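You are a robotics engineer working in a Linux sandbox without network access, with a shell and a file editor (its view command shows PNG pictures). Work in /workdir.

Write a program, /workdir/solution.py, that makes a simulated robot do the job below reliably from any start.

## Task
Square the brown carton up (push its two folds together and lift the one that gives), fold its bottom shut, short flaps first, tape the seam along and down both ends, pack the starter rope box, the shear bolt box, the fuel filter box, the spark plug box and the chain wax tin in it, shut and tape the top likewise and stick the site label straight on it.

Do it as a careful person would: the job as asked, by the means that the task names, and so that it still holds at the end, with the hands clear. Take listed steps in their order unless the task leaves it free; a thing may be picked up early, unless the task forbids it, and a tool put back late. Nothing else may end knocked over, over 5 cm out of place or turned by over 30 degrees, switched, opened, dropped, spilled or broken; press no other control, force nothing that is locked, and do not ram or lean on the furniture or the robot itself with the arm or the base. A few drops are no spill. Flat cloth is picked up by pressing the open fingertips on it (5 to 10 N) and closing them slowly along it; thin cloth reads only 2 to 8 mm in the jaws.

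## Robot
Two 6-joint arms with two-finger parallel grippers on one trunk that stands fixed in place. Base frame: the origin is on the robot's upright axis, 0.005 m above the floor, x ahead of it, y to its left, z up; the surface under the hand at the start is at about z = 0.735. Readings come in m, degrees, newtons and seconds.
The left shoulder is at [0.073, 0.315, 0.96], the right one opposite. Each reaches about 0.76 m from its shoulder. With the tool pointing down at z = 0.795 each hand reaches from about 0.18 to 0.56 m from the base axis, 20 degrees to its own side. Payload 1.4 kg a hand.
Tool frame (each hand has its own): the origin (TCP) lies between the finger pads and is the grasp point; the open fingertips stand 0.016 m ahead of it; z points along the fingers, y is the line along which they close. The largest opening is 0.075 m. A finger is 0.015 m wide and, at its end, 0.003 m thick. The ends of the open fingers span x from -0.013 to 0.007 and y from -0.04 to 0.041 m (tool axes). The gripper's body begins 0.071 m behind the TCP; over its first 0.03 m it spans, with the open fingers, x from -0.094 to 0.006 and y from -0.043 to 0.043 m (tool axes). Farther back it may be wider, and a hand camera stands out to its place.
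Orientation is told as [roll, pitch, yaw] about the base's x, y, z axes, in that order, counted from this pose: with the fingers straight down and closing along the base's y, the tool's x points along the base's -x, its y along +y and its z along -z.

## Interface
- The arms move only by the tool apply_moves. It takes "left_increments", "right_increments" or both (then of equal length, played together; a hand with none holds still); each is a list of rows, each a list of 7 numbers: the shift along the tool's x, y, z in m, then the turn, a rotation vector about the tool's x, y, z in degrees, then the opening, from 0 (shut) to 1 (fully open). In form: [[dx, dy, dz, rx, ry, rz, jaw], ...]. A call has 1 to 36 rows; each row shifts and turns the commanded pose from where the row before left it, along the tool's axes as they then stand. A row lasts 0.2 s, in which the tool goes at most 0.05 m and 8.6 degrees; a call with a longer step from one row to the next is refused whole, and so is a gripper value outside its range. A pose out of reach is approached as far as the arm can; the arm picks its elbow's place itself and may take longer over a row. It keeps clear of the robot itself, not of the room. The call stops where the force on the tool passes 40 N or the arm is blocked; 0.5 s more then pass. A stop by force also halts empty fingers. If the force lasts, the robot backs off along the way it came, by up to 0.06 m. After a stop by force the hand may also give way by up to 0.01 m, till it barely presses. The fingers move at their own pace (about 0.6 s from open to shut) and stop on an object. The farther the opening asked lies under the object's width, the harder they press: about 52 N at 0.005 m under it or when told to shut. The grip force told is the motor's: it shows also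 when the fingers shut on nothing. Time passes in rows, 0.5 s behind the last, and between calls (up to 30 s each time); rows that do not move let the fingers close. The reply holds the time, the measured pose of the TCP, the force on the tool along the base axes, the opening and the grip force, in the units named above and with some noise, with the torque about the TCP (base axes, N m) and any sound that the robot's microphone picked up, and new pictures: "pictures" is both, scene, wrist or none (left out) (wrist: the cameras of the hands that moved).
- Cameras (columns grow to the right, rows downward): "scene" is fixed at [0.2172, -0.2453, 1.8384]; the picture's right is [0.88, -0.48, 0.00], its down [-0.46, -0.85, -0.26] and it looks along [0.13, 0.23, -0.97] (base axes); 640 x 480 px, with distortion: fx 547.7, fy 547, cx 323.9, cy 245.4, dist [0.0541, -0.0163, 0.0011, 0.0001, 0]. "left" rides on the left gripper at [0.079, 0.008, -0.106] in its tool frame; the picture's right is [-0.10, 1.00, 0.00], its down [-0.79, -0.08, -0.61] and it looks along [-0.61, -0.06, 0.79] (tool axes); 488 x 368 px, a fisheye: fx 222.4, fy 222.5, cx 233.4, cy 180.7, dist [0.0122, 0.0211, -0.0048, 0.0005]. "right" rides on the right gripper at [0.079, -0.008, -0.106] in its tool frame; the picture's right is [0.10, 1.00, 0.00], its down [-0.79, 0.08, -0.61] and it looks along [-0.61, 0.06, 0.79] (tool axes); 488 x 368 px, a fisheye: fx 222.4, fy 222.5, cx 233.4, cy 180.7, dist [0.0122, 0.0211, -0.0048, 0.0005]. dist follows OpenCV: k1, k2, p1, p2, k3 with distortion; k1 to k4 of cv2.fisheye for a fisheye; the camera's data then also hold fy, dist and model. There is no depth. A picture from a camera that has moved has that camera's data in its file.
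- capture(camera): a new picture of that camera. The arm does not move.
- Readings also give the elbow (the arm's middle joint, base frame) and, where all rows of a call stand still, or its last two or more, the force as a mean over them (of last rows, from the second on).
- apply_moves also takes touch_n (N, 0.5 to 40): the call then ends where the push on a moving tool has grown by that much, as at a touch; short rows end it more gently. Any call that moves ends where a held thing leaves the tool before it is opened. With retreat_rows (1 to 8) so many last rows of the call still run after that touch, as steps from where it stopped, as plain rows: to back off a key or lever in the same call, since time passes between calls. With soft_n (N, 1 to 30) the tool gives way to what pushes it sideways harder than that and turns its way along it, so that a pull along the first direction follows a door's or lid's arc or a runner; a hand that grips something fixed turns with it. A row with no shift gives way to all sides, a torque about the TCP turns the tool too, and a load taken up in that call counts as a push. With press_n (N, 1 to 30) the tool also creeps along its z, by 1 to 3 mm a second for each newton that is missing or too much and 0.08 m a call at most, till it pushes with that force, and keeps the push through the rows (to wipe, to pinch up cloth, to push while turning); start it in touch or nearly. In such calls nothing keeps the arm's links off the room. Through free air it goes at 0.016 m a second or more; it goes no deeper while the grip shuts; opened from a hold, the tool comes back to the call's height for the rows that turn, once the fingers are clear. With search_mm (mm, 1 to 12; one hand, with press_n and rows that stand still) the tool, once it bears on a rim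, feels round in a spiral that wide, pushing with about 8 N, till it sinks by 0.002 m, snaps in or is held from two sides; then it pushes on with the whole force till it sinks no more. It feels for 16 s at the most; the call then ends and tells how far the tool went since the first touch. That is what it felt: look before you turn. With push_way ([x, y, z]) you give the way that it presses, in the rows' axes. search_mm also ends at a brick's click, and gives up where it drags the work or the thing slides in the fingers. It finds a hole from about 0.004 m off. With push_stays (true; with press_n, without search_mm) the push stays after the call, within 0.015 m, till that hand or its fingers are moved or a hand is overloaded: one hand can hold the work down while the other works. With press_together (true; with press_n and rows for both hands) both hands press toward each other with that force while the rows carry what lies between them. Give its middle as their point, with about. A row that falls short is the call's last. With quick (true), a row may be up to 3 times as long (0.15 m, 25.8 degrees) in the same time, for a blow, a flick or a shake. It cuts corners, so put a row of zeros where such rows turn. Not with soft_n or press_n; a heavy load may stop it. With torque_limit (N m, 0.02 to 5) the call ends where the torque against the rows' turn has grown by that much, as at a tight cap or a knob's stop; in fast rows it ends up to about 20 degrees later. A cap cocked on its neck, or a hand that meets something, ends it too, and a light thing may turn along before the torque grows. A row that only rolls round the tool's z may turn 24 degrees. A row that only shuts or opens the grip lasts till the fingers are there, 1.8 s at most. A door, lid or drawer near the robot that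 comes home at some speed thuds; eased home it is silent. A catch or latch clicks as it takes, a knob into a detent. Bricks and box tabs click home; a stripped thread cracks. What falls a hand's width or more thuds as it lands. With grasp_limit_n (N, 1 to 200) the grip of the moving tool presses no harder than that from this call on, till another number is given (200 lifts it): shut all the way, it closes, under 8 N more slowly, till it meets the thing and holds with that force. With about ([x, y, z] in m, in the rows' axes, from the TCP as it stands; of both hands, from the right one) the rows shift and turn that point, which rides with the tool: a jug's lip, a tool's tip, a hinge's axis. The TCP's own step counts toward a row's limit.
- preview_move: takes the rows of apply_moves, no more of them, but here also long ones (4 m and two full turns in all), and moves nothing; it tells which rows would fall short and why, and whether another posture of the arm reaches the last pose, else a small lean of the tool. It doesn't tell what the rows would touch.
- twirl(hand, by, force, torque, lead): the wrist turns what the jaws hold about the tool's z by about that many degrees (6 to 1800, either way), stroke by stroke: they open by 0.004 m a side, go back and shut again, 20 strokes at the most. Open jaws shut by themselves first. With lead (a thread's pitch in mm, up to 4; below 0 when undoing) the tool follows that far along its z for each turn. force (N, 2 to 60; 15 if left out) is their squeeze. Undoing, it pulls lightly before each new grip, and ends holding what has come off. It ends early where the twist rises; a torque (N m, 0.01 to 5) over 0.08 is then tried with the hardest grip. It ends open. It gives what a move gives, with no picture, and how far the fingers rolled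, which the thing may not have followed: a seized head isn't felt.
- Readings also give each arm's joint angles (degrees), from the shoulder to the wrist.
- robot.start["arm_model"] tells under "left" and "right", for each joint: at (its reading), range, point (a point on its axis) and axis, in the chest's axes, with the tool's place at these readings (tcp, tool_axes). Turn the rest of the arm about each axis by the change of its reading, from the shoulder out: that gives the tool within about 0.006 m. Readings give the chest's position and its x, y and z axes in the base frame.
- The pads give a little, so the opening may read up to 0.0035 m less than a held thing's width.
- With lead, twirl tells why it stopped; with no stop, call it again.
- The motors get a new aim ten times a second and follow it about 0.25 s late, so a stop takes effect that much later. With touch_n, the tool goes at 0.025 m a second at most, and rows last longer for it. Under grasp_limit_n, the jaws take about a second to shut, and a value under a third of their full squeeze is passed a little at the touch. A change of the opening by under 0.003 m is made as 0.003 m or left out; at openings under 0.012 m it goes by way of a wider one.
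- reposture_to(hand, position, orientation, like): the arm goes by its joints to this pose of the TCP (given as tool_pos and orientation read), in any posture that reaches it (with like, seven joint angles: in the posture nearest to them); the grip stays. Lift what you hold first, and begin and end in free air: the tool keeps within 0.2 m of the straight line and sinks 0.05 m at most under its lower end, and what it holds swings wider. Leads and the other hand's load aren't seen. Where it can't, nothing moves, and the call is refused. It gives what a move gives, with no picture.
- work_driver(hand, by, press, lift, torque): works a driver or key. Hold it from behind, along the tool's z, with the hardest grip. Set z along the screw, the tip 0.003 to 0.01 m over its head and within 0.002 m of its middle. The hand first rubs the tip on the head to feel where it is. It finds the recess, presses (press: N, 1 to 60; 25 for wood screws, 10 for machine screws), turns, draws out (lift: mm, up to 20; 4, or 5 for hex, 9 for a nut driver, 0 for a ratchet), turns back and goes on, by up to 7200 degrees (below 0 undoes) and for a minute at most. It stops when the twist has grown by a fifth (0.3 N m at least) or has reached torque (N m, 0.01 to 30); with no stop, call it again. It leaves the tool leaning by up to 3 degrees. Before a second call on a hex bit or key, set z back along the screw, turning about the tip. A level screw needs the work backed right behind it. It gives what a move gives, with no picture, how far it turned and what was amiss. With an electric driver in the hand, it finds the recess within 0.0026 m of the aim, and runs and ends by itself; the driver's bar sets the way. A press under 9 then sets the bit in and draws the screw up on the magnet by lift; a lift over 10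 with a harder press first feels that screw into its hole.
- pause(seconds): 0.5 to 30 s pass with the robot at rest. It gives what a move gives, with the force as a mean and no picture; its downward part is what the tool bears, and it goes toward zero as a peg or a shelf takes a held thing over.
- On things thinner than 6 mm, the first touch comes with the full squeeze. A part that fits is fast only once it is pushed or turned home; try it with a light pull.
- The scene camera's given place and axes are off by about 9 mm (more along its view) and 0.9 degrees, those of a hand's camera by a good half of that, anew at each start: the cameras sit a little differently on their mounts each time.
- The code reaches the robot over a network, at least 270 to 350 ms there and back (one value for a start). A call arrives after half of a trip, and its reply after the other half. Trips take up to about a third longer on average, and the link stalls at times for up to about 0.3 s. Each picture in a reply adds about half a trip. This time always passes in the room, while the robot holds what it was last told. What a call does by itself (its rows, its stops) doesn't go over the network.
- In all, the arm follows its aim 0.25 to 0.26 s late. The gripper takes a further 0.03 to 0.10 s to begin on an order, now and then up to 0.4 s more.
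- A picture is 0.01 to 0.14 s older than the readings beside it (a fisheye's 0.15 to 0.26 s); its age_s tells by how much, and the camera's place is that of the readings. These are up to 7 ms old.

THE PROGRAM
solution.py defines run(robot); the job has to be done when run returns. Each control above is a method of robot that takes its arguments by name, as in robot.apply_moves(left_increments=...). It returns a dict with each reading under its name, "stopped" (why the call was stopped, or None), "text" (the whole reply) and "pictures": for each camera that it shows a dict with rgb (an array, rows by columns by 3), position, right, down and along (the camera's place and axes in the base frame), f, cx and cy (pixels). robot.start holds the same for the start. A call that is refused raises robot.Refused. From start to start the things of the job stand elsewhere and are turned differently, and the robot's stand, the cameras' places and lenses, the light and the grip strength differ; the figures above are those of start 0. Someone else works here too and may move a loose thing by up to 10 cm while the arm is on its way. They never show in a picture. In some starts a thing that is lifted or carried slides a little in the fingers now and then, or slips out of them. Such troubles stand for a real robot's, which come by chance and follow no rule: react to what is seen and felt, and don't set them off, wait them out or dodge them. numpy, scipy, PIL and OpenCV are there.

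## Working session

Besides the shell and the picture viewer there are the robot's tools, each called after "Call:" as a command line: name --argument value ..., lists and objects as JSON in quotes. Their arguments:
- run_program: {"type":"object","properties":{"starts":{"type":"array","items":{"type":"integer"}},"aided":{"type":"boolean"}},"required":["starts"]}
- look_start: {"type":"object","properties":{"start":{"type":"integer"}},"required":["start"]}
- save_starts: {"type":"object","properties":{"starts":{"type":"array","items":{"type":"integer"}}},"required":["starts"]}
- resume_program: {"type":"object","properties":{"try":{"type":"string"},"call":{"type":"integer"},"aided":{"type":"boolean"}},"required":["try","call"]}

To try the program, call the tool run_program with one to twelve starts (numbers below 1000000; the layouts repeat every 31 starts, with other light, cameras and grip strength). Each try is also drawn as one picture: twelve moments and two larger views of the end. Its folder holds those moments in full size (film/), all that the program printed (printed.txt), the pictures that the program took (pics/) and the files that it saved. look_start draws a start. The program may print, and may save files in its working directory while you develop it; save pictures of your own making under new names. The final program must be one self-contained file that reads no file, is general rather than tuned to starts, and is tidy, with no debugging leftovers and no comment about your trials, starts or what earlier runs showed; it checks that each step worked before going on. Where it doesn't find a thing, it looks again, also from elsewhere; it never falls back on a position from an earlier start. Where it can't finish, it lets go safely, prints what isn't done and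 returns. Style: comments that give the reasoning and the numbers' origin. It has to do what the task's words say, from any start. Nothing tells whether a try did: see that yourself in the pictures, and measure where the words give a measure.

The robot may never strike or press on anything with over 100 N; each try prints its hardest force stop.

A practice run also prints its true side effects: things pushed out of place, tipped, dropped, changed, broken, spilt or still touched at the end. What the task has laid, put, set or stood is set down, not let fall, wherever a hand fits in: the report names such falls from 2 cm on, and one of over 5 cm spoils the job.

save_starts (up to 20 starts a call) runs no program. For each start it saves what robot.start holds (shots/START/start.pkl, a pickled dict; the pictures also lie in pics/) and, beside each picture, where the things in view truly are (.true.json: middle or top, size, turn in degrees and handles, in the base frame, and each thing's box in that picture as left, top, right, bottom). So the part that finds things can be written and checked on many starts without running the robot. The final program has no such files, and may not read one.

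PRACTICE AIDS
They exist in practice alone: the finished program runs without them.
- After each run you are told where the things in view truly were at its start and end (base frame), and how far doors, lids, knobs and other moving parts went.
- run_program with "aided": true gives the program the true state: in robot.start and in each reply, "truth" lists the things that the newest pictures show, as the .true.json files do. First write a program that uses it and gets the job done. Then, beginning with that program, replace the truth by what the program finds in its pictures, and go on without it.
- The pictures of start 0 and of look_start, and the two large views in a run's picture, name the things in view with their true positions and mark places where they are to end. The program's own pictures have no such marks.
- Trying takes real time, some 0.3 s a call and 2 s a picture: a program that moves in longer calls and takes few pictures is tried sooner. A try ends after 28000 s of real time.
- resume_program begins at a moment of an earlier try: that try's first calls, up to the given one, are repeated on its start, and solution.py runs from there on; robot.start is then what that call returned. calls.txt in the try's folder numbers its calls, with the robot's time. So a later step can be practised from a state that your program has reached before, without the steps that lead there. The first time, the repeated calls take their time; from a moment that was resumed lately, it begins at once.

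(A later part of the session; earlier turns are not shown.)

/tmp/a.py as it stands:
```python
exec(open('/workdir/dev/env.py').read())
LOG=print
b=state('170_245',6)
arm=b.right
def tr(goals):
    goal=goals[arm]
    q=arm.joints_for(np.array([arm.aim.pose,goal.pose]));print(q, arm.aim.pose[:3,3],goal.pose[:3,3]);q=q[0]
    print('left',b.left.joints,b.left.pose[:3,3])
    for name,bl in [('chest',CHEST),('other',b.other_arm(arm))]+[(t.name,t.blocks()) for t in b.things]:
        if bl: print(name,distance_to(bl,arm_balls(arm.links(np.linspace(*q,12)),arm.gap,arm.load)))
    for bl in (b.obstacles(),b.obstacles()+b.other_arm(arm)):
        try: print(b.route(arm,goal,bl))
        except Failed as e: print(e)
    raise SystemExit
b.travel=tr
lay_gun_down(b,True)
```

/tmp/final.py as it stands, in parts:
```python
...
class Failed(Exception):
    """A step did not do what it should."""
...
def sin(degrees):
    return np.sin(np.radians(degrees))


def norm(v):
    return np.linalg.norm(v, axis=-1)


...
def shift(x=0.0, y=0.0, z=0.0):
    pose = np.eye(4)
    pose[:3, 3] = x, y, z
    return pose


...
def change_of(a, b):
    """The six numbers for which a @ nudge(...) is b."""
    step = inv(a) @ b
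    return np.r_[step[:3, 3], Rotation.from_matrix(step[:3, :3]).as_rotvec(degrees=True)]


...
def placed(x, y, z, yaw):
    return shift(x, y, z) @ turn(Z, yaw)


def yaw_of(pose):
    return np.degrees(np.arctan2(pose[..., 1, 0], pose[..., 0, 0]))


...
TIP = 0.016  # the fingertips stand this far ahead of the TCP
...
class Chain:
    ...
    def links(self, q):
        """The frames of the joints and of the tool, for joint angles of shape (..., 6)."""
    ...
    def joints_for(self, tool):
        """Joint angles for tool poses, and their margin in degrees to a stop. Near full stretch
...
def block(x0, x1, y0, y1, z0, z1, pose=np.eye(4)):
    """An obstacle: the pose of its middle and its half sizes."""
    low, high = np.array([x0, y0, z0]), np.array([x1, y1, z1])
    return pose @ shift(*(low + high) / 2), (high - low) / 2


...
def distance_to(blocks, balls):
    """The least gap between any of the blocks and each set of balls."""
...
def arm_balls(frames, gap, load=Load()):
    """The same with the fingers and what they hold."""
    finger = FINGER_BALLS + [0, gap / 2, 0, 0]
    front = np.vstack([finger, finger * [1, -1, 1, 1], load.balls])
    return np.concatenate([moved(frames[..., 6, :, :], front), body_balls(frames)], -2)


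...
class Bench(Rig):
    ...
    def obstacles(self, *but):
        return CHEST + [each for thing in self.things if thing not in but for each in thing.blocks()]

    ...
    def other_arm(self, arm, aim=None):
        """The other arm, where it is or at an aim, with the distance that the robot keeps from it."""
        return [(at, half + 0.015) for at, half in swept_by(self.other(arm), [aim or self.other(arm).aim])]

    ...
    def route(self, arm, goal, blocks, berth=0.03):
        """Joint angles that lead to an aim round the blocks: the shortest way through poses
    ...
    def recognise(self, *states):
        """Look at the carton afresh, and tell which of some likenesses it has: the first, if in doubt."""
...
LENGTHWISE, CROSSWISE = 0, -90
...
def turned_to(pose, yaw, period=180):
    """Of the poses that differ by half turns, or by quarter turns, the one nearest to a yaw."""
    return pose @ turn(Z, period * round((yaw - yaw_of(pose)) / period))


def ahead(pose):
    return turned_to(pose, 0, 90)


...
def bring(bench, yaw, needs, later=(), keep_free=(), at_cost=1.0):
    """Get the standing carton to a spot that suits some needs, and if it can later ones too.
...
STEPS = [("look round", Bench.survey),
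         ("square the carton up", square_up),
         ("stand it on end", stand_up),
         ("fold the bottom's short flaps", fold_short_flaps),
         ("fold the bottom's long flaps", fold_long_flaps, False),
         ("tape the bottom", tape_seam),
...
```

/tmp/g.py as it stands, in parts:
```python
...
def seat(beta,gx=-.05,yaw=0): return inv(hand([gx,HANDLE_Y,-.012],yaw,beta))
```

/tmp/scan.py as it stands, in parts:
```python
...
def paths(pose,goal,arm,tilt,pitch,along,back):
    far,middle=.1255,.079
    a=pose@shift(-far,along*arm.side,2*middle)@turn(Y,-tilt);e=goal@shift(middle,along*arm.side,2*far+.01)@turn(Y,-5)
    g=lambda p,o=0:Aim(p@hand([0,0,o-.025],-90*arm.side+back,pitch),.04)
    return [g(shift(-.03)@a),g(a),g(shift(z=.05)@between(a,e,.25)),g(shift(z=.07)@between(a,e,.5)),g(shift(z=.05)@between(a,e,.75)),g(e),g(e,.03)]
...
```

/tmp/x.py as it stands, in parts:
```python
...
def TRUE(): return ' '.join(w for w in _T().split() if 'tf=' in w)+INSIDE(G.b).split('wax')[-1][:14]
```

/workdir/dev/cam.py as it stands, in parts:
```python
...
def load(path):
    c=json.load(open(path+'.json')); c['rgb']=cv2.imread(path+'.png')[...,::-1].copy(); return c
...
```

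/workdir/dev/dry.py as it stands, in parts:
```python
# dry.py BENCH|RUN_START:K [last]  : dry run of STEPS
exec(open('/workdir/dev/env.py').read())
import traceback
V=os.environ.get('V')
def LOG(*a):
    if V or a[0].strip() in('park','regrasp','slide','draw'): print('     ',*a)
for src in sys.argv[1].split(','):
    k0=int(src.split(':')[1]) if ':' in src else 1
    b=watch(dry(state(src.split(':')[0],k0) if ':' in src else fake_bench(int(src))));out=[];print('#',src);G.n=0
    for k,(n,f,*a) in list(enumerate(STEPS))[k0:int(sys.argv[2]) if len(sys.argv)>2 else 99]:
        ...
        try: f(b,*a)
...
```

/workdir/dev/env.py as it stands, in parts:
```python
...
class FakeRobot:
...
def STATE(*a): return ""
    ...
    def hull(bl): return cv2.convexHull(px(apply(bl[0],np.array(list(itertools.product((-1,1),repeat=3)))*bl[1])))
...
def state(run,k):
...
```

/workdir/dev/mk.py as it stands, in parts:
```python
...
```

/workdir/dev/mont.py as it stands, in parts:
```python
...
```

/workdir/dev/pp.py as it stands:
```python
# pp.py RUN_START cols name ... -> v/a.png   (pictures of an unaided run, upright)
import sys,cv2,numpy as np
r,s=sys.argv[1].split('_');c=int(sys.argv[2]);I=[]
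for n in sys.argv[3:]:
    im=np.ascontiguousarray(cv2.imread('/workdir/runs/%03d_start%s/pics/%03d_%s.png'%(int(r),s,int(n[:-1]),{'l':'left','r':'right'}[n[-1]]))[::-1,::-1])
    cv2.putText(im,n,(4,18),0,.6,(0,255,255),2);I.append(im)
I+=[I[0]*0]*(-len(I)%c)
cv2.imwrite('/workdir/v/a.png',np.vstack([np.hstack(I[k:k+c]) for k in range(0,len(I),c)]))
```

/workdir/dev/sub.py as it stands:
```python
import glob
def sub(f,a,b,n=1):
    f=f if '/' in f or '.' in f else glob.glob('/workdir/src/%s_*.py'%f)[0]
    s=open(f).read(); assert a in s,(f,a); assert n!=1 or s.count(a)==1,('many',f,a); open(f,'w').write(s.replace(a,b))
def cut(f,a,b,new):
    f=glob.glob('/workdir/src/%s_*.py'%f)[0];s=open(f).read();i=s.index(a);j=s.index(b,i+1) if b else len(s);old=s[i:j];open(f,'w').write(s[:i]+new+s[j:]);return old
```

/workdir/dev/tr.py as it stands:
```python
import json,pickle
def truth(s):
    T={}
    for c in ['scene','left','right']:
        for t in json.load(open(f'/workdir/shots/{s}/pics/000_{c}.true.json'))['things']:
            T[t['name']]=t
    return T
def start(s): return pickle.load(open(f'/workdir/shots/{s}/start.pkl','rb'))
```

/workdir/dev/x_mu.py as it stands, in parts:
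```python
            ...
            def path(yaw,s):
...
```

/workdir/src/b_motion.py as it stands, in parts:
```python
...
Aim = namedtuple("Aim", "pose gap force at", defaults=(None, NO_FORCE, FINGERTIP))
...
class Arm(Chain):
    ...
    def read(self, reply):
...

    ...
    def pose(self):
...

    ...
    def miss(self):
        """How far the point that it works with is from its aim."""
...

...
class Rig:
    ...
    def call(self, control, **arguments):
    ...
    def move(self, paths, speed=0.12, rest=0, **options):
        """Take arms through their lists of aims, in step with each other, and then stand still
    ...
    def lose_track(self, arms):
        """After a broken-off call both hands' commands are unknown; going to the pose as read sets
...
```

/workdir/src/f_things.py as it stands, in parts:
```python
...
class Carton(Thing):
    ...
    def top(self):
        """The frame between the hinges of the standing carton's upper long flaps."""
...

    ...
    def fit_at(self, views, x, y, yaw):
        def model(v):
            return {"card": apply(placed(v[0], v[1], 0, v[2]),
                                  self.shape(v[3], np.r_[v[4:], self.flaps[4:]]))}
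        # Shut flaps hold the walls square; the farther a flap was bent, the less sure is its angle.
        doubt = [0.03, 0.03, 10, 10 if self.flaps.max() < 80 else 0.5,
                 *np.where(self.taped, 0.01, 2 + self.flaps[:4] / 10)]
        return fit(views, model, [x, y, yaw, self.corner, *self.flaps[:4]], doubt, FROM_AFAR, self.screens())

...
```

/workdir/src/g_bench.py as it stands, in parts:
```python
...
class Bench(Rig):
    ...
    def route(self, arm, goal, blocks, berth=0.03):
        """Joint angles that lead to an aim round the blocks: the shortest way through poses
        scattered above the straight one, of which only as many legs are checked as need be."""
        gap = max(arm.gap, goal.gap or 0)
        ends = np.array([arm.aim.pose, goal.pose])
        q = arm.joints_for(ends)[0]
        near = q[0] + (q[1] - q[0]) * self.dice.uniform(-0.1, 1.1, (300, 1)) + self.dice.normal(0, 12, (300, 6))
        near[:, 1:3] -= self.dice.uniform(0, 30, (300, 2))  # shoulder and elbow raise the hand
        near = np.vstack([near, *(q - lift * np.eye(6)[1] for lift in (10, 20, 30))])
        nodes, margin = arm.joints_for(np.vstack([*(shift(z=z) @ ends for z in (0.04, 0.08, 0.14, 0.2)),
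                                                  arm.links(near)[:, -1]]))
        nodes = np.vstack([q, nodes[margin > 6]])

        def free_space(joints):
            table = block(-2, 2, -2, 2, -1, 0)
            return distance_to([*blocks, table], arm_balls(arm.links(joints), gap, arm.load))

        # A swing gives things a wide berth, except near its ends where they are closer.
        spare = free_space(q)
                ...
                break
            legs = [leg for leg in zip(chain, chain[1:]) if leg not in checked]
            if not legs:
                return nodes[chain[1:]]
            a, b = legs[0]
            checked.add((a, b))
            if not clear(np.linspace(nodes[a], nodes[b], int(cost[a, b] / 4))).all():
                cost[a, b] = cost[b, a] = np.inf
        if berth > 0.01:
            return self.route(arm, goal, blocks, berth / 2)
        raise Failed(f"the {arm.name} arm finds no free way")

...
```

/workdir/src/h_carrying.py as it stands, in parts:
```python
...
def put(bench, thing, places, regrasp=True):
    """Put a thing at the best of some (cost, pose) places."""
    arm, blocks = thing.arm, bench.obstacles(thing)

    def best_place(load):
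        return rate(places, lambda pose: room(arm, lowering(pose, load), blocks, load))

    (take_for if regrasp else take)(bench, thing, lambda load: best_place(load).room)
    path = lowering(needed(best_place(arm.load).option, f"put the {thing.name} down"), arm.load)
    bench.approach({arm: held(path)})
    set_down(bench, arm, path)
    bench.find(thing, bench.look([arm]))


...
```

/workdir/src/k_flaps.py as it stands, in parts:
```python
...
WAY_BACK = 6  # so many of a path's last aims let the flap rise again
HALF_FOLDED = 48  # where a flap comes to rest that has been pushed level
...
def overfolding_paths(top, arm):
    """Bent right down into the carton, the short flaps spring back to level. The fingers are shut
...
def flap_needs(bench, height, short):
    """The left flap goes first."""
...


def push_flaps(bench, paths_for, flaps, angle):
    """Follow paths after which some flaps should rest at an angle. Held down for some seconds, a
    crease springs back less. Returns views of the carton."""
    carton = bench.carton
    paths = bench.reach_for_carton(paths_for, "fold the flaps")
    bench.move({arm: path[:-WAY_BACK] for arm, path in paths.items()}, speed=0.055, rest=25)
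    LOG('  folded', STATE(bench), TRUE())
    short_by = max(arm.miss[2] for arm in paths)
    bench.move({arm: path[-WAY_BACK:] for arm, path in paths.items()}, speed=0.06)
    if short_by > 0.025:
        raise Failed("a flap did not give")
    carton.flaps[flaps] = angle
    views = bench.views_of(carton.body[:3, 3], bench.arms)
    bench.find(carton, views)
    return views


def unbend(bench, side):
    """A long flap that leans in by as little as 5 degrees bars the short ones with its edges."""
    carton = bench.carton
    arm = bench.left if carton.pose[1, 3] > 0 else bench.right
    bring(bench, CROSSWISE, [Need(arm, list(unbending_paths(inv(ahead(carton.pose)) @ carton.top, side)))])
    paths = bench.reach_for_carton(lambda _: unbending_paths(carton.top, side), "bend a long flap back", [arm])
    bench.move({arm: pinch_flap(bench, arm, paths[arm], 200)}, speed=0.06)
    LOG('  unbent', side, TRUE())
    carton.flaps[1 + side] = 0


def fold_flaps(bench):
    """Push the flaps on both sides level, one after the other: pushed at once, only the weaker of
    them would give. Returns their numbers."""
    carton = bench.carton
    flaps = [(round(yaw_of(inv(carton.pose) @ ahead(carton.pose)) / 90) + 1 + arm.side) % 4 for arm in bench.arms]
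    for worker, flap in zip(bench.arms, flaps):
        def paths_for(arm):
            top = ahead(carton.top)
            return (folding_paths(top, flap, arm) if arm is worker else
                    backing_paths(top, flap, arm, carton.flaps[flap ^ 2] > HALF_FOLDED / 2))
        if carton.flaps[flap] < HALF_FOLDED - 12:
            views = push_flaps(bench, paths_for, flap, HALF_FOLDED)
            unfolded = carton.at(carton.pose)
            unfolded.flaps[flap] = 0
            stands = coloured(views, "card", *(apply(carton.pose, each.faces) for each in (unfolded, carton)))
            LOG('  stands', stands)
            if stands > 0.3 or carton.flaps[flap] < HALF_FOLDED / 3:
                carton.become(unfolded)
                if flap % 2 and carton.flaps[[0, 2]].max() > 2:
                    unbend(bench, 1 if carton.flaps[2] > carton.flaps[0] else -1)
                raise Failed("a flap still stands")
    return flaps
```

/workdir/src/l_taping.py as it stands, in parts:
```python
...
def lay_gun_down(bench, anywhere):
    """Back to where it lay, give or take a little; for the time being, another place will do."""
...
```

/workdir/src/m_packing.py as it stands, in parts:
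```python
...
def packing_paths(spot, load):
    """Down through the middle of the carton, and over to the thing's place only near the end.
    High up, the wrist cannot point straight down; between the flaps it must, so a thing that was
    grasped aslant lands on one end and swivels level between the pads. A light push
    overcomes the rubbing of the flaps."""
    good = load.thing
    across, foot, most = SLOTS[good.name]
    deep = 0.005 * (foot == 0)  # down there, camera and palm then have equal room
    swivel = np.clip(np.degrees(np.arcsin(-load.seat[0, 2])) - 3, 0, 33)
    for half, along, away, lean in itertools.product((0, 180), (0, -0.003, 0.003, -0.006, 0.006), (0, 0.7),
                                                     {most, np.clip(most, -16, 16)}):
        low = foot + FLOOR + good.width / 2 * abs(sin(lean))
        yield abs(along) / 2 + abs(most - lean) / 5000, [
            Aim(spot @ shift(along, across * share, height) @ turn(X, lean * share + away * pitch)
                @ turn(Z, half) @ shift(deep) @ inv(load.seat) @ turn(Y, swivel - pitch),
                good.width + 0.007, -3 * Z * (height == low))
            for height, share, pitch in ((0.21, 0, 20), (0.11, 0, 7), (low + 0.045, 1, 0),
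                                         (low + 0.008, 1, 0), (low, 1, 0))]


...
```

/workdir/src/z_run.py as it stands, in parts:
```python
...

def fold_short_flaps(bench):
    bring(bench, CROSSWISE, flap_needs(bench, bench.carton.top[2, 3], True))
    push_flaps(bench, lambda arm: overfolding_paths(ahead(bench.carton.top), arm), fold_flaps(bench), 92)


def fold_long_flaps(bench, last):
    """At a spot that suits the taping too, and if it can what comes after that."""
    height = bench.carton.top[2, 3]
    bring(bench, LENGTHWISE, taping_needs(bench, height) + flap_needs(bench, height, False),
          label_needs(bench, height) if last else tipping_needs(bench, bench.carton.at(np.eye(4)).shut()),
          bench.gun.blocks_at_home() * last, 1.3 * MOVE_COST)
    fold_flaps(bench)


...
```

```bash
cd /workdir && python3 - <<'E'
exec(open('/workdir/dev/sub.py').read())
sub('g','''        nodes, margin = arm.joints_for(np.vstack([*(shift(z=z) @ ends for z in (0.04, 0.08, 0.14, 0.2)),
                                                  arm.links(near)[:, -1]]))''','''        exits = [*np.outer((0.04, 0.08, 0.14, 0.2), Z), *itertools.product((-0.04, 0, 0.04), (-0.04, 0.04), [0.04])]
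        nodes, margin = arm.joints_for(np.vstack([*(shift(*way) @ ends for way in exits), arm.links(near)[:, -1]]))''')
sub('g','''        if berth > 0.01:''','''        if berth > 0.005:''')
sub('m','''    deep = 0.005 * (foot == 0)  # down there, camera and palm then have equal room
    swivel = np.clip(np.degrees(np.arcsin(-load.seat[0, 2])) - 3, 0, 33)
''','''    swivel = np.clip(np.degrees(np.arcsin(-load.seat[0, 2])) - 3, 0, 33)
    # It swivels about the fingertips. Down on the floor, equal room for camera and palm matters more.
    forward = TIP * sin(swivel) if foot else 0.005
''')
sub('m','shift(deep)','shift(forward)')
sub('k','''    bench.move({arm: path[:-WAY_BACK] for arm, path in paths.items()}, speed=0.055, rest=25)
    LOG('  folded', STATE(bench), TRUE())
    short_by = max(arm.miss[2] for arm in paths)
''','''    bench.move({arm: path[:-WAY_BACK] for arm, path in paths.items()}, speed=0.055, rest=2)
    for _ in range(3):  # a flap may get past the goods only while it is held
        heights = np.array([arm.miss[2] for arm in paths])
        bench.move({arm: [arm.aim] for arm in paths}, rest=20)
        LOG('  folded', heights * 1000, STATE(bench), TRUE())
        if max(heights - [arm.miss[2] for arm in paths]) < 0.004:
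            break
    short_by = max(arm.miss[2] for arm in paths)
''')
sub('k','''def unbend(bench, side):''','''def overfold(bench):
    """A short flap that rests more than 10 degrees above level bars the long ones with its edges."""
    carton = bench.carton
    bring(bench, CROSSWISE, flap_needs(bench, carton.top[2, 3], True)[2::3])
    push_flaps(bench, lambda arm: overfolding_paths(ahead(carton.top), arm), [1, 3], 92)


def unbend(bench, side):''')
sub('k','''                    unbend(bench, 1 if carton.flaps[2] > carton.flaps[0] else -1)
                raise Failed("a flap still stands")
    return flaps
''','''                    unbend(bench, 1 if carton.flaps[2] > carton.flaps[0] else -1)
                elif flap % 2 == 0 and carton.flaps[flap ^ 2] < HALF_FOLDED / 2:
                    overfold(bench)
                raise Failed("a flap still stands")
''')
sub('k','''them would give. Returns their numbers."""''','''them would give."""''')
sub('z','''    push_flaps(bench, lambda arm: overfolding_paths(ahead(bench.carton.top), arm), fold_flaps(bench), 92)
''','''    fold_flaps(bench)
    overfold(bench)
''')
E
python3 /tmp/a.py | tail -8; grep -n "fold_flaps\|push_flaps" src/*.py dev/dry.py
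```

```text
starter rope box [0.724 0.733 0.74  0.739 0.725 0.706 0.686 0.666 0.65  0.637 0.626 0.616]
shear bolt box [0.696 0.717 0.733 0.735 0.72  0.701 0.683 0.667 0.654 0.645 0.64  0.64 ]
fuel filter box [0.619 0.639 0.655 0.66  0.647 0.628 0.61  0.594 0.582 0.573 0.569 0.569]
spark plug box [0.501 0.524 0.541 0.545 0.538 0.521 0.505 0.496 0.484 0.474 0.469 0.468]
chain wax tin [0.286 0.247 0.216 0.194 0.177 0.16  0.149 0.144 0.134 0.13  0.118 0.107]
the right arm finds no free way
[[  1.285  17.457 122.506  14.284 110.164   3.444]
 [ 13.876  21.142 119.118   5.843  92.046   3.512]]
src/k_flaps.py:73:def push_flaps(bench, paths_for, flaps, angle):
src/k_flaps.py:99:    push_flaps(bench, lambda arm: overfolding_paths(ahead(carton.top), arm), [1, 3], 92)
src/k_flaps.py:113:def fold_flaps(bench):
src/k_flaps.py:124:            views = push_flaps(bench, paths_for, flap, HALF_FOLDED)
src/z_run.py:14:    fold_flaps(bench)
src/z_run.py:24:    fold_flaps(bench)
```

```bash
cd /workdir && python3 - <<'E'
exec(open('/workdir/dev/sub.py').read())
cut('k','def overfold(bench):','def unbend(bench, side):','')
sub('k','''                    overfold(bench)
                raise Failed("a flap still stands")
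''','''                    fold_short_flaps(bench)  # from some 10 degrees above level, they bar the long ones
                raise Failed("a flap still stands")


def fold_short_flaps(bench):
    bring(bench, CROSSWISE, flap_needs(bench, bench.carton.top[2, 3], True))
    fold_flaps(bench)
    push_flaps(bench, lambda arm: overfolding_paths(ahead(bench.carton.top), arm), [1, 3], 92)
''')
cut('z','def fold_short_flaps(bench):','def fold_long_flaps(','')
E
sed -n '/^def push_flaps/,$p' src/k_flaps.py | sed -n '18,30p'; sed -n 8,16p src/z_run.py
cat > /tmp/a.py <<'E'
exec(open('/workdir/dev/env.py').read())
LOG=print
b=state('170_245',6)
arm=b.right
def tr(goals):
    goal=goals[arm];q=arm.joints_for(goal.pose)[0]
    fs=lambda j:distance_to([*b.obstacles(),block(-2, 2, -2, 2, -1, 0)],arm_balls(arm.links(j),arm.gap,arm.load))
    for w in [*np.outer((0.04, 0.08, 0.14, 0.2), Z), *itertools.product((-0.04, 0, 0.04), (-0.04, 0.04), [0.04])]:
        n,m=arm.joints_for(shift(*w)@goal.pose);print(w,int(m),int(norm(n-q)),fs(np.linspace(q,n,6)))
    q0=arm.joints_for(arm.aim.pose)[0]
    for w in [(0,-.04,.04),(0,-.04,.2),(0,-.08,.08)]:
        n=arm.joints_for(shift(*w)@goal.pose)[0];print(fs(np.linspace(q0,n,10)))
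    raise SystemExit
b.travel=tr
lay_gun_down(b,True)
E
python3 /tmp/a.py
```

```text
    views = bench.views_of(carton.body[:3, 3], bench.arms)
    bench.find(carton, views)
    return views


def unbend(bench, side):
    """A long flap that leans in by as little as 5 degrees bars the short ones with its edges."""
    carton = bench.carton
    arm = bench.left if carton.pose[1, 3] > 0 else bench.right
    bring(bench, CROSSWISE, [Need(arm, list(unbending_paths(inv(ahead(carton.pose)) @ carton.top, side)))])
    paths = bench.reach_for_carton(lambda _: unbending_paths(carton.top, side), "bend a long flap back", [arm])
    bench.move({arm: pinch_flap(bench, arm, paths[arm], 200)}, speed=0.06)
    LOG('  unbent', side, TRUE())
            square_up(bench)
        tip_over(bench, CROSSWISE, later=flap_needs(bench, FLAP + HEIGHT, True))


def fold_long_flaps(bench, last):
    """At a spot that suits the taping too, and if it can what comes after that."""
    height = bench.carton.top[2, 3]
    bring(bench, LENGTHWISE, taping_needs(bench, height) + flap_needs(bench, height, False),
          label_needs(bench, height) if last else tipping_needs(bench, bench.carton.at(np.eye(4)).shut()),
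[0.   0.   0.04] 60 10 [0.005 0.005 0.005 0.005 0.005 0.005]
[0.   0.   0.08] 64 21 [0.005 0.007 0.007 0.006 0.001 0.002]
[0.   0.   0.14] 50 38 [ 0.005  0.008 -0.001 -0.    -0.     0.019]
[0.  0.  0.2] 37 57 [ 0.005  0.005 -0.001 -0.002  0.038  0.079]
(-0.04, -0.04, 0.04) 48 18 [ 0.005 -0.002 -0.001  0.005  0.011  0.017]
(-0.04, 0.04, 0.04) 53 17 [ 0.005 -0.001 -0.001 -0.001 -0.002 -0.003]
(0, -0.04, 0.04) 58 13 [ 0.005 -0.     0.001  0.009  0.017  0.025]
(0, 0.04, 0.04) 63 15 [ 0.005  0.005 -0.003 -0.003 -0.    -0.003]
(0.04, -0.04, 0.04) 63 19 [ 0.005 -0.001  0.003  0.013  0.022  0.032]
(0.04, 0.04, 0.04) 56 23 [ 0.005  0.006 -0.002 -0.001 -0.003 -0.003]
[0.055 0.052 0.072 0.086 0.086 0.073 0.047 0.018 0.014 0.025]
[0.055 0.063 0.087 0.113 0.131 0.136 0.134 0.127 0.11  0.084]
[0.055 0.056 0.08  0.099 0.105 0.097 0.079 0.059 0.047 0.064]
```

```bash
cd /workdir && python3 - <<'E'
exec(open('/workdir/dev/sub.py').read())
sub('g','''        if berth > 0.005:''','''        if berth > 0.01:''')
sub('h','''    """Put a thing at the best of some (cost, pose) places."""
    arm, blocks = thing.arm, bench.obstacles(thing)
''','''    """Put a thing at the best of some (cost, pose) places. The carton counts as solid, or a corner
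    of the thing could seem to have room behind a wall."""
    arm, blocks = thing.arm, bench.obstacles(thing) + [hull(bench.carton, bench.carton.pose, 0)]
''')
E
cat > /tmp/a.py <<'E'
exec(open('/workdir/dev/env.py').read())
LOG=print
for r in('170_245','158_214'):
    b=state(r,6)
    arm=b.right
    def tr(goals):
        goal=goals[arm];print(change_of(b.gun.home,goal.pose@arm.load.seat))
        for _ in range(5):
            try: print(len(b.route(arm,goal,b.obstacles()+b.other_arm(arm))),end=' ')
            except Failed as e: print(e)
        raise KeyError
    b.travel=tr
    try: lay_gun_down(b,True)
    except KeyError: pass
E
python3 /tmp/a.py; cat dev/dall.sh; sed -n '/^def balls_on/,/^def /p;/^def distance_to/,/^def /p;/^def arm_balls/,/^def /p' src/*.py
```

```text
[  0.116  -0.191   0.06    0.      0.    -47.823]
1 1 1 1 1 [  0.137  -0.194   0.06   -0.      0.    -47.533]
1 1 1 1 1 # dry-run benches (args; default all) in 2 processes -> /tmp/dry/N.txt
mkdir -p /tmp/dry; export OMP_NUM_THREADS=1 OPENBLAS_NUM_THREADS=1
echo ${@:-$(seq 0 30)} | tr ' ' '\n' | xargs -P 2 -I{} sh -c 'python3 /workdir/dev/dry.py {} > /tmp/dry/{}.txt 2>&1'
for n in ${@:-$(seq 0 30)}; do echo "$n: $(grep -E 'park|regrasp|draw' /tmp/dry/$n.txt | awk '{printf "%s:%s ",substr($1,1,1),$3}') $(grep -c apart /tmp/dry/$n.txt | sed 's/^0$//') $(grep -o 'calls.*' /tmp/dry/$n.txt) $(grep -oE '[0-9]+:[2-9][0-9]s|[0-9]+:[0-9]{3}s' /tmp/dry/$n.txt | tr '\n' ' ') $(grep -E 'FAIL|Error' /tmp/dry/$n.txt | cut -c1-170)"; done
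def balls_on(blocks):
    return balls_round(np.vstack([apply(pose, CUBE[:4] * half) for pose, half in blocks]), 0.03)


def moved(pose, balls):
def distance_to(blocks, balls):
    """The least gap between any of the blocks and each set of balls."""
    least = np.ones(balls.shape[:-2])
    for pose, half in blocks:
        out = np.abs((balls[..., :3] - pose[:3, 3]) @ pose[:3, :3]) - half
        gaps = norm(np.maximum(out, 0)) + np.minimum(out.max(-1), 0) - balls[..., 3]
        least = np.minimum(least, gaps.min(-1))
    return least


# A finger is a wedge: its sections' height over the tip, extent along -x, and thickness.
FINGER = np.vstack([sheet(-width, 0.006, 0, thick, TIP - height) for height, width, thick in [
    (0, 0.009, 0.003), (0.01, 0.016, 0.004), (0.02, 0.025, 0.006), (0.03, 0.035, 0.009),
    (0.042, 0.047, 0.015), (0.055, 0.062, 0.022), (0.07, 0.088, 0.032)]])
PALM = prism(circle(-0.044, 0, 0.052), TIP - 0.1, TIP - 0.07)
FINGER_BALLS = balls_round(FINGER, 0.025)
PALM_BALLS = np.vstack([
    balls_round(PALM[:12], 0.03),
    balls_along([-0.044, 0, -0.08], -WRIST_TO_TCP, 0.033),  # motors
    balls_along([-0.01, 0, -0.125], [0.07, 0, -0.125], 0.012),  # the camera's stalk
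    [[0.086, 0, -0.115, 0.026]]])  # the camera
# The robot's beam, mast and shoulders, with the distance that it keeps from them.
CHEST = [block(-0.15, 0.17, -0.43, 0.43, 0.03, 0.115), block(-0.12, 0.1, -0.07, 0.07, -0.7, 1),
         block(0, 0.13, 0.24, 0.36, 0, 0.28), block(0, 0.13, -0.36, -0.24, 0, 0.28)]


def body_balls(frames):
def arm_balls(frames, gap, load=Load()):
    """The same with the fingers and what they hold."""
    finger = FINGER_BALLS + [0, gap / 2, 0, 0]
    front = np.vstack([finger, finger * [1, -1, 1, 1], load.balls])
    return np.concatenate([moved(frames[..., 6, :, :], front), body_balls(frames)], -2)


def arm_blocks(frames, gap, load):
```

```bash
cd /workdir && cat > /tmp/x.py <<'E'
_first=[1]
def f2(b):
    if _first:
        _first.pop(); b.call('pause',seconds=.5)
        for a in b.arms: a.aim=Aim(a.links(a.read_joints)[-1],a.gap)
        b.lose_track(b.arms)
        b.carton.pose=turned_to(placed(.47,-.09,0,5),yaw_of(b.carton.pose))
        b.recognise(b.carton)
    fold_long_flaps(b,True)
STEPS[14]=("long",f2)
E
python3 dev/mk.py from=170_241:14 stop=15 dbg=0 x=/tmp/x.py; cp -r /tmp/dry /tmp/dry_old; (sh dev/dall.sh > /tmp/dall.txt 2>&1 &)
```

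```text
resume 170_start241 270
```

Call:
resume_program --try "169_start241" --call 292 --aided true

```text
start 241: the program ran to its end; ended at 1132 s after 51 calls; force stops 0; side effects: none; picture: runs/175_start241/film.png
truly, at the start (base frame, m): starter rope box middle [0.526, 0.468, 0.761], turned 4.0 degrees; brown carton inside top [0.492, 0.072, 0.827], turned -80.0 degrees; shear bolt box middle [0.417, 0.456, 0.764], turned -79.0 degrees; fuel filter box middle [0.527, 0.23, 0.768], turned 7.0 degrees; spark plug box middle [0.387, 0.22, 0.762], turned -153.0 degrees; chain wax tin middle [0.555, -0.491, 0.766], turned 137.0 degrees; site label middle [0.601, 0.31, 0.824], turned -80.0 degrees; brown carton left bottom flap middle [0.446, 0.099, 0.757], turned to 0.0 degrees (shut 90.0, open 0.0); brown carton back bottom flap middle [0.474, -0.083, 0.76], turned to 0.0 degrees (shut 90.0, open 0.0); brown carton front bottom flap middle [0.448, 0.064, 0.751], turned to 0.0 degrees (shut 90.0, open 0.0); brown carton right bottom flap middle [0.484, -0.117, 0.753], turned to -0.0 degrees (shut 90.0, open 0.0); brown carton left wall middle [0.529, 0.114, 0.757], turned to 2.0 degrees (shut 90.0, open 0.0); brown carton back wall middle [0.562, -0.068, 0.76], turned to 178.0 degrees (shut 90.0, open 0.0); brown carton right wall middle [0.568, -0.103, 0.753], turned to 2.0 degrees (shut 90.0, open 0.0); label feeder middle [0.627, 0.314, 0.786], turned -80.0 degrees; brown carton left top flap middle [0.613, 0.129, 0.757], turned to 0.0 degrees (shut 90.0, open 0.0)
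truly, at the end (base frame, m): brown carton middle [0.491, -0.003, 0.801], turned 14.0 degrees; fuel filter box middle [0.49, -0.027, 0.773], turned -167.0 degrees; chain wax tin middle [0.52, -0.064, 0.803], turned -20.0 degrees; site label middle [0.601, 0.31, 0.824], turned -80.0 degrees; brown carton front top flap middle [0.498, -0.032, 0.875], turned to 52.3 degrees (shut 90.0, open 0.0); brown carton back top flap middle [0.52, -0.123, 0.875], turned to 52.3 degrees (shut 90.0, open 0.0); brown carton left top flap middle [0.437, -0.096, 0.843], turned to 98.2 degrees (shut 90.0, open 0.0); brown carton left wall middle [0.401, -0.105, 0.801], turned to 90.4 degrees (shut 90.0, open 0.0); brown carton back wall middle [0.527, -0.152, 0.801], turned to 89.6 degrees (shut 90.0, open 0.0); brown carton right top flap middle [0.581, -0.059, 0.845], turned to 94.1 degrees (shut 90.0, open 0.0); brown carton right bottom flap middle [0.58, -0.059, 0.754], turned to 89.7 degrees (shut 90.0, open 0.0); red tape gun middle [0.621, -0.28, 0.778], turned 17.0 degrees; label feeder middle [0.627, 0.314, 0.786], turned -80.0 degrees
truly, parts that move: brown carton left bottom flap turns from 90 (shut) to 0 (open) degrees: 0 at the start, 0 to 89.7 on the way, 89.7 at the end; brown carton back bottom flap turns from 90 (shut) to 0 (open) degrees: 0 at the start, 0 to 0 on the way, 0 at the end; brown carton front bottom flap turns from 90 (shut) to 0 (open) degrees: 0 at the start, 0 to 90 on the way, 90 at the end; brown carton right bottom flap turns from 90 (shut) to 0 (open) degrees: -0 at the start, -0 to 89.7 on the way, 89.7 at the end; brown carton left wall turns from 90 (shut) to 0 (open) degrees: 2 at the start, 2 to 90.6 on the way, 90.4 at the end; brown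 carton back wall turns from 90 (shut) to 0 (open) degrees: 178 at the start, 89.4 to 178 on the way, 89.6 at the end; brown carton right wall turns from 90 (shut) to 0 (open) degrees: 2 at the start, 2 to 90.6 on the way, 90.4 at the end; brown carton left top flap turns from 90 (shut) to 0 (open) degrees: 0 at the start, 0 to 162.6 on the way, 98.2 at the end
Once more, since a flap still stands.
```

```bash
cd /workdir && grep -v "astride\|pinched\|stands -" runs/175_start241/log.txt | tr -s ' ' | cut -c1-170
```

```text
== 14 long #270 t=0 cpu=0
 became 0.8885
 fit #275 carton [ 0.501 -0.082] [12 89 1 99 4 96] m0.89 1396 d[0 0 0] ltf=90 lw=90 rbf=89 rtf=77 brown=[0.491, -0.009] 12
 spot [ 0.501 -0.082] 12 0.01458 here
 fit #277 carton [ 0.497 -0.083] [ 12 89 6 101 6 96] m0.90 1014 d[-5 -2 0] lbf=89 ltf=90 lw=90 rbf=89 rtf=77 brown=[0.491, -0.009] 12
 folded [-14.386 -0.407] |l e[ -5 38 -14] 8d F[ 1 4 13] g36 |r e[ 4 -10 0] 2d F[-3 -1 0] g50 btf=2 lbf=89 ltf=90 lw=90 rtf=77 brown=[0.499, -0.022] 11
 fit #282 carton [ 0.508 -0.096] [ 13 90 4 106 5 96] m0.89 1466 d[ 11 -13 0] ltf=90 lw=90 rbf=89 rtf=77 brown=[0.497, -0.024] 12
 spot [ 0.48 -0.05] -90 0.015 
 fit #285 carton [ 0.506 -0.097] [ 12 89 4 124 2 96] m0.97 1177 d[-2 -1 -1] fbf=90 ltf=90 lw=90 rbf=89 rtf=77 brown=[0.497, -0.024] 12
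 fit #290 carton [ 0.484 -0.058] [ 87 89 5 128 -1 77] m0.81 1102 d[ 4 -5 -2] fbf=90 ltf=90 lw=90 rbf=89 rtf=77 brown=[0.412, -0.053] 86
 spot [ 0.484 -0.058] -93 0.015 here
 fit #292 carton [ 0.484 -0.06 ] [ 86 89 3 146 0 77] m0.80 1600 d[ 0 -2 -1] lbf=89 ltf=90 lw=90 rbf=89 rtf=77 brown=[0.412, -0.053] 86
 folded [-3.219 -4.574] |l e[-2 10 -3] 2d F[-2 -1 1] g0 |r e[-4 -9 -5] 2d F[-3 2 0] g0 lbf=89 ltf=162 lw=90 rbf=89 rtf=157 brown=[0.412, -0.053] 86
 fit #297 carton [ 0.484 -0.056] [87 89 3 94 -1 92] m0.82 1256 d[0 3 0] ltf=98 lw=90 rbf=89 rtf=94 brown=[0.412, -0.053] 86
 FAILED #297 a flap still stands
 spot [ 0.5 -0.075] 12 0.01398 
 fit #302 carton [ 0.484 -0.061] [ 87 89 3 105 0 92] m0.86 1093 d[ 0 -4 0] fbf=90 ltf=98 lw=90 rbf=89 rtf=94 brown=[0.412, -0.053] 86
 fit #307 carton [ 0.501 -0.075] [ 14 89 3 117 2 92] m0.92 1148 d[2 5 1] fbf=90 ltf=98 lw=90 rbf=89 rtf=94 brown=[0.491, -0.002] 14
 spot [ 0.501 -0.075] 14 0.01097 here
 fit #309 carton [ 0.499 -0.077] [ 15 89 6 116 5 92] m0.93 959 d[-2 -2 1] lbf=89 ltf=98 lw=90 rbf=89 rtf=94 brown=[0.491, -0.002] 14
 folded [-3.441 -0.621] |l e[-2 -3 -3] 0d F[ 2 -1 11] g35 |r e[-1 -2 -1] 0d F[ 0 0 -1] g49 ftf=90 lbf=89 ltf=98 lw=90 rbf=89 rtf=94 brown=[0.49, -0.002] 14
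 fit #314 carton [ 0.503 -0.074] [ 15 90 4 121 57 92] m0.92 1466 d[4 3 0] ftf=52 ltf=98 lw=90 rbf=89 rtf=94 brown=[0.49, -0.002] 14
 fit #316 carton [ 0.502 -0.076] [ 15 90 4 122 56 92] m0.70 860 d[-2 -2 0] ftf=52 lbf=89 ltf=98 lw=90 rbf=89 rtf=94 brown=[0.49, -0.002] 14
 folded [-5.897 -4.813] |l e[-5 0 -6] 1d F[-2 1 0] g75 |r e[-1 -5 -5] 1d F[ 1 0 10] g34 btf=90 ftf=52 lbf=89 ltf=98 lw=90 rbf=89 rtf=94 brown=[0.491, -0.003] 14
 fit #321 carton [ 0.504 -0.075] [ 14 90 57 122 57 92] m0.90 1299 d[2 1 0] btf=52 ftf=52 ltf=98 lw=90 rbf=89 rtf=94 brown=[0.491, -0.003] 14
== END #321 t=1132
```

```bash
cd /workdir && python3 - <<'E'
exec(open('/workdir/dev/sub.py').read())
sub('f','''        # Shut flaps hold the walls square; the farther a flap was bent, the less sure is its angle.
''','''        # Shut flaps hold the walls square. The farther an open one was bent, the less sure is its angle.
''')
sub('f','np.where(self.taped, 0.01,','np.where(self.flaps[:4] > 85, 0.01,')
E
for f in runs/1[45][0-9]*/log.txt runs/16[0-5]*/log.txt; do awk -v f=$f '/^== /{s=$2} /FAILED.*(tape has|seam|tape does|held up)/{print f,s,$0}' $f; done | sed 's/runs.//;s/.log.txt//' | tr -s ' ' | cut -c1-80; ls runs/169_start240/pics | grep png | sed 's/_left.png/l/;s/_right.png/r/' | tr '\n' ' ' | cut -c280-800
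```

```text
141_start71 5 FAILED #118 the tape has not run from end to end in one piece
141_start83 5 FAILED #126 the tape has not run from end to end in one piece
141_start88 15 FAILED #312 the tape has not caught on the carton
144_start110 5 FAILED #132 the tape has not run from end to end in one piece
145_start132 5 FAILED #126 the tape has not run from end to end in one piece
147_start148 5 FAILED #133 the tape has not run from end to end in one piece
148_start149 5 FAILED #126 the tape does not go down both ends
151_start162 5 FAILED #137 the tape has not run from end to end in one piece
151_start172 5 FAILED #136 the tape has not caught on the carton
154_start197 5 FAILED #117 the tape has not caught on the carton
157_start202 15 FAILED #327 the tape has not run from end to end in one piece
157_start203 15 FAILED #292 the tape has not caught on the carton
158_start212 15 FAILED #308 the tape gun is held up
158_start218 5 FAILED #127 a part of the seam is bare
158_start221 15 FAILED #281 the tape gun is held up
158_start221 15 FAILED #298 the tape gun is held up
158_start221 15 FAILED #308 the tape gun is held up
158_start221 15 FAILED #315 the tape gun is held up
163_start223 5 FAILED #130 the tape has not run from end to end in one piece
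163_start223 15 FAILED #332 a part of the seam is bare
127r 133l 133r 135r 141l 141r 143r 163l 168l 168r 169r 179l 179r 181l 181r 182r 192l 196r 199l 199r 201l 201r 203r 209l 209r 210r 220l 220r 222l 222r 223r 242l 244l 247l 251r 253l 253r 258l 258r 261l 261r 268l 268r 272l 272r 277l 277r 279l 288l 288r 289l 292l 294l 302l 302r 303l 306l 308l 315l 315r 317l 320l 322l 330l 334l 342l 342r 343l 346l 349l 349r 354l 354r 357r 364l 364r 365r 368r 370l 370r 376l 376r 378l 378r 383l 383r 385l 385r 391l 391r 394l 394r 399l 399r 401l 401r 406l 406r 409l 409r 414l 414r 416r 423l 4
```

```bash
cd /workdir && python3 dev/pp.py 169_240 4 143r 163l 169r 182r 210r 223r 242l 247l; python3 dev/mk.py dbg=0 stop=6
```

```text
(no output)
```

View /workdir/v/a.png

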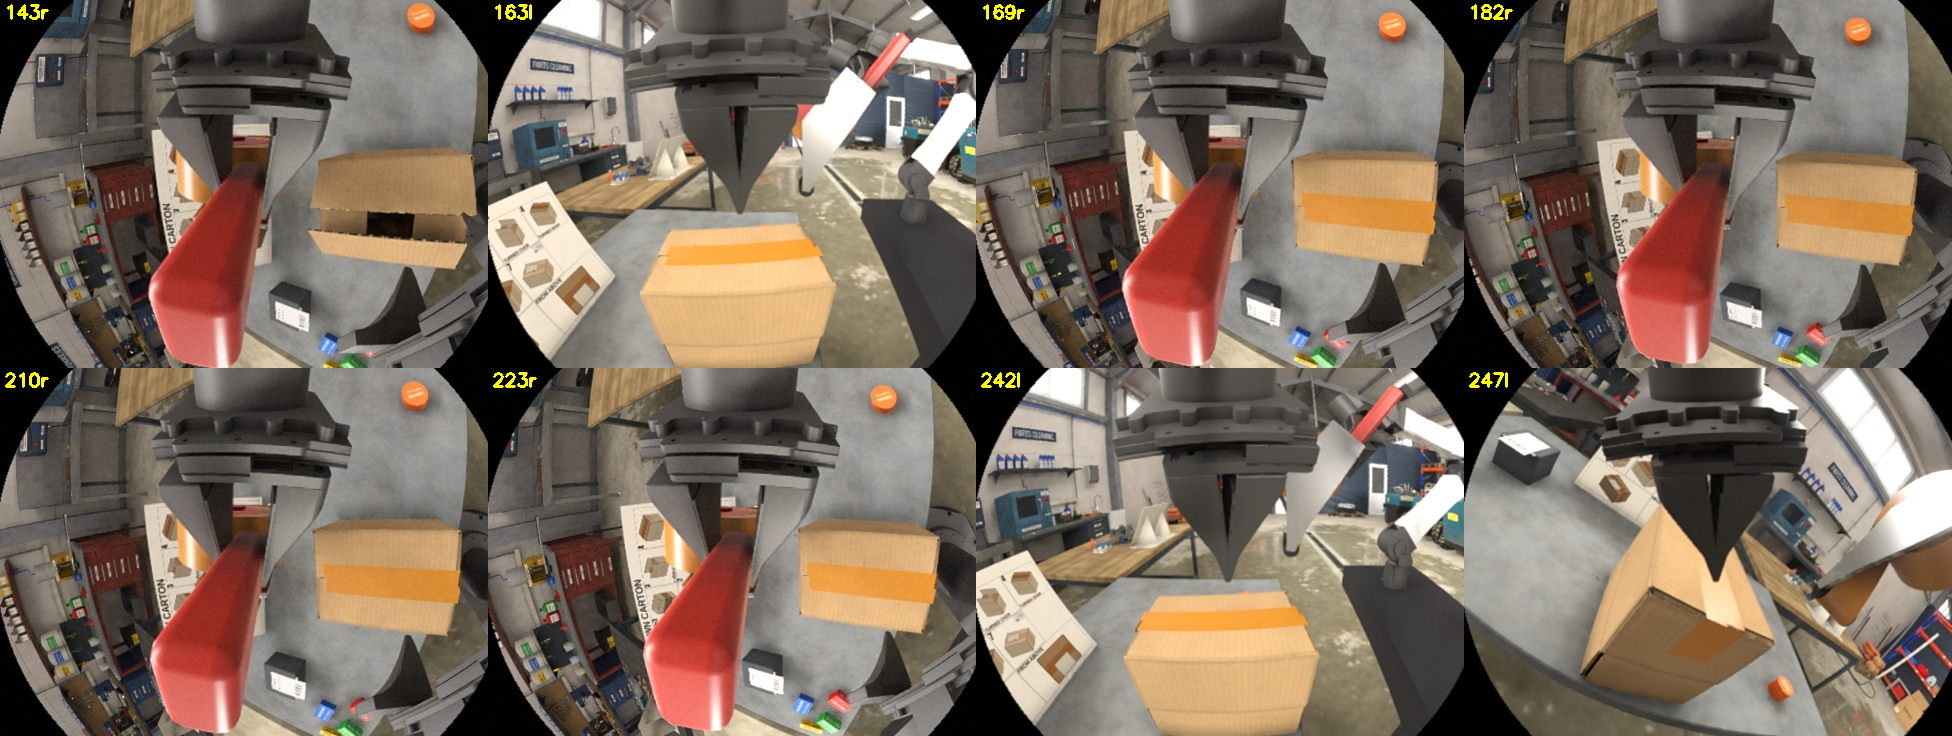

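Call:
run_program --starts '[240,242]' --aided true

```text
start 240: the program ran to its end; ended at 471 s after 141 calls; force stops 0; side effects: sp gun is still touched; picture: runs/176_start240/film.png
truly, at the start (base frame, m): brown carton middle [0.483, 0.14, 0.737], turned -73.0 degrees; starter rope box middle [0.429, 0.503, 0.747], turned -89.0 degrees; brown carton inside top [0.441, 0.127, 0.813], turned -73.0 degrees; shear bolt box middle [0.327, 0.407, 0.75], turned -21.0 degrees; fuel filter box middle [0.315, 0.534, 0.754], turned 159.0 degrees; spark plug box middle [0.45, 0.334, 0.748], turned 94.0 degrees; chain wax tin middle [0.453, -0.39, 0.752], turned 28.0 degrees; site label middle [0.569, 0.393, 0.81], turned -75.0 degrees; brown carton back bottom flap middle [0.441, -0.029, 0.746], turned to 0.0 degrees (shut 90.0, open 0.0); brown carton front bottom flap middle [0.398, 0.114, 0.737], turned to 0.0 degrees (shut 90.0, open 0.0); brown carton left bottom flap middle [0.392, 0.149, 0.743], turned to 0.0 degrees (shut 90.0, open 0.0); brown carton back wall middle [0.526, -0.004, 0.746], turned to 178.0 degrees (shut 90.0, open 0.0); brown carton left wall middle [0.473, 0.173, 0.743], turned to 2.0 degrees (shut 90.0, open 0.0); brown carton back top flap middle [0.611, 0.021, 0.746], turned to 0.0 degrees (shut 90.0, open 0.0); red tape gun middle [0.554, -0.216, 0.764], turned 21.0 degrees; brown carton front top flap middle [0.568, 0.165, 0.737], turned to 0.0 degrees (shut 90.0, open 0.0)
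truly, at the end (base frame, m): brown carton middle [0.457, -0.123, 0.861], turned 13.0 degrees; starter rope box middle [0.429, 0.503, 0.747], turned -89.0 degrees; brown carton inside top [0.44, -0.048, 0.906], turned 13.0 degrees; shear bolt box middle [0.327, 0.407, 0.75], turned -21.0 degrees; fuel filter box middle [0.315, 0.534, 0.754], turned 159.0 degrees; spark plug box middle [0.357, 0.607, 0.748], turned -170.0 degrees; chain wax tin middle [0.453, -0.39, 0.752], turned 28.0 degrees; site label middle [0.569, 0.393, 0.81], turned -75.0 degrees; red tape gun middle [0.285, -0.154, 1.14], turned -5.0 degrees; brown carton left bottom flap middle [0.367, -0.064, 0.902], turned to 98.5 degrees (shut 90.0, open 0.0); brown carton left wall middle [0.33, -0.073, 0.861], turned to 90.2 degrees (shut 90.0, open 0.0); brown carton back bottom flap middle [0.43, -0.011, 0.911], turned to 90.8 degrees (shut 90.0, open 0.0); brown carton back wall middle [0.422, 0.027, 0.861], turned to 89.8 degrees (shut 90.0, open 0.0); brown carton front bottom flap middle [0.448, -0.086, 0.911], turned to 90.7 degrees (shut 90.0, open 0.0); brown carton left top flap middle [0.33, -0.073, 0.776], turned to 0.4 degrees (shut 90.0, open 0.0); brown carton right bottom flap middle [0.511, -0.032, 0.903], turned to 97.3 degrees (shut 90.0, open 0.0)
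truly, parts that move: brown carton back bottom flap turns from 90 (shut) to 0 (open) degrees: 0 at the start, -6.8 to 90.8 on the way, 90.8 at the end; brown carton front bottom flap turns from 90 (shut) to 0 (open) degrees: 0 at the start, -1.4 to 90.8 on the way, 90.7 at the end; brown carton left bottom flap turns from 90 (shut) to 0 (open) degrees: 0 at the start, 0 to 161 on the way, 98.5 at the end; brown carton back wall turns from 90 (shut) to 0 (open) degrees: 178 at the start, 45 to 178 on the way, 89.8 at the end; brown carton left wall turns from 90 (shut) to 0 (open) degrees: 2 at the start, 2 to 135 on the way, 90.2 at the end; brown carton back top flap turns from 90 (shut) to 0 (open) degrees: 0 at the start, 0 to 1 on the way, 0.1 at the end; brown carton front top flap turns from 90 (shut) to 0 (open) degrees: 0 at the start, 0 to 1.4 on the way, 0.9 at the end; brown carton left top flap turns from 90 (shut) to 0 (open) degrees: 0 at the start, 0 to 0.4 on the way, 0.4 at the end

start 242: the program ran to its end; ended at 452 s after 136 calls; force stops 0; side effects: sp gun is still touched; picture: runs/176_start242/film.png
truly, at the start (base frame, m): brown carton middle [0.511, 0.018, 0.742], turned -93.0 degrees; starter rope box middle [0.446, 0.268, 0.752], turned 147.0 degrees; brown carton inside top [0.466, 0.02, 0.819], turned -93.0 degrees; shear bolt box middle [0.385, 0.442, 0.755], turned -2.0 degrees; fuel filter box middle [0.579, 0.41, 0.759], turned 22.0 degrees; spark plug box middle [0.352, 0.252, 0.753], turned 113.0 degrees; chain wax tin middle [0.388, -0.487, 0.758], turned -16.0 degrees; site label middle [0.603, 0.276, 0.815], turned -94.0 degrees; red tape gun middle [0.506, -0.342, 0.769], turned 7.0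 degrees; brown carton right bottom flap middle [0.417, -0.163, 0.745], turned to -0.0 degrees (shut 90.0, open 0.0); brown carton back bottom flap middle [0.415, -0.128, 0.751], turned to 0.0 degrees (shut 90.0, open 0.0); brown carton back wall middle [0.503, -0.132, 0.751], turned to 178.0 degrees (shut 90.0, open 0.0)
truly, at the end (base frame, m): brown carton middle [0.407, -0.003, 0.867], turned -170.0 degrees; starter rope box middle [0.425, 0.323, 0.752], turned -177.0 degrees; brown carton inside top [0.42, -0.079, 0.911], turned -170.0 degrees; shear bolt box middle [0.385, 0.442, 0.755], turned -2.0 degrees; fuel filter box middle [0.579, 0.41, 0.759], turned 22.0 degrees; spark plug box middle [0.457, 0.503, 0.753], turned 172.0 degrees; chain wax tin middle [0.388, -0.487, 0.758], turned -16.0 degrees; site label middle [0.603, 0.276, 0.815], turned -94.0 degrees; red tape gun middle [0.262, -0.183, 1.127], turned -10.0 degrees; brown carton right bottom flap middle [0.349, -0.09, 0.909], turned to 96.6 degrees (shut 90.0, open 0.0); brown carton right wall middle [0.312, -0.097, 0.867], turned to 91.6 degrees (shut 90.0, open 0.0); brown carton front bottom flap middle [0.414, -0.041, 0.917], turned to 90.6 degrees (shut 90.0, open 0.0); brown carton back bottom flap middle [0.431, -0.116, 0.917], turned to 90.5 degrees (shut 90.0, open 0.0); brown carton right top flap middle [0.312, -0.097, 0.782], turned to -0.0 degrees (shut 90.0, open 0.0); brown carton left bottom flap middle [0.495, -0.068, 0.91], turned to 94.6 degrees (shut 90.0, open 0.0); brown carton back wall middle [0.437, -0.154, 0.867], turned to 88.4 degrees (shut 90.0, open 0.0)
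truly, parts that move: brown carton right bottom flap turns from 90 (shut) to 0 (open) degrees: -0 at the start, -0 to 162.3 on the way, 96.6 at the end; brown carton back bottom flap turns from 90 (shut) to 0 (open) degrees: 0 at the start, -6.5 to 90.5 on the way, 90.5 at the end; brown carton back wall turns from 90 (shut) to 0 (open) degrees: 178 at the start, 45 to 178 on the way, 88.4 at the end; brown carton left bottom flap turns from 90 (shut) to 0 (open) degrees: 0 at the start, 0 to 159.1 on the way, 94.6 at the end; brown carton back top flap turns from 90 (shut) to 0 (open) degrees: 0 at the start, 0 to 1.3 on the way, 0.4 at the end; brown carton left wall turns from 90 (shut) to 0 (open) degrees: 2 at the start, 2 to 135 on the way, 91.6 at the end; brown carton front bottom flap turns from 90 (shut) to 0 (open) degrees: 0 at the start, -1.5 to 90.6 on the way, 90.6 at the end; brown carton right wall turns from 90 (shut) to 0 (open) degrees: 2 at the start, 2 to 135 on the way, 91.6 at the end
```

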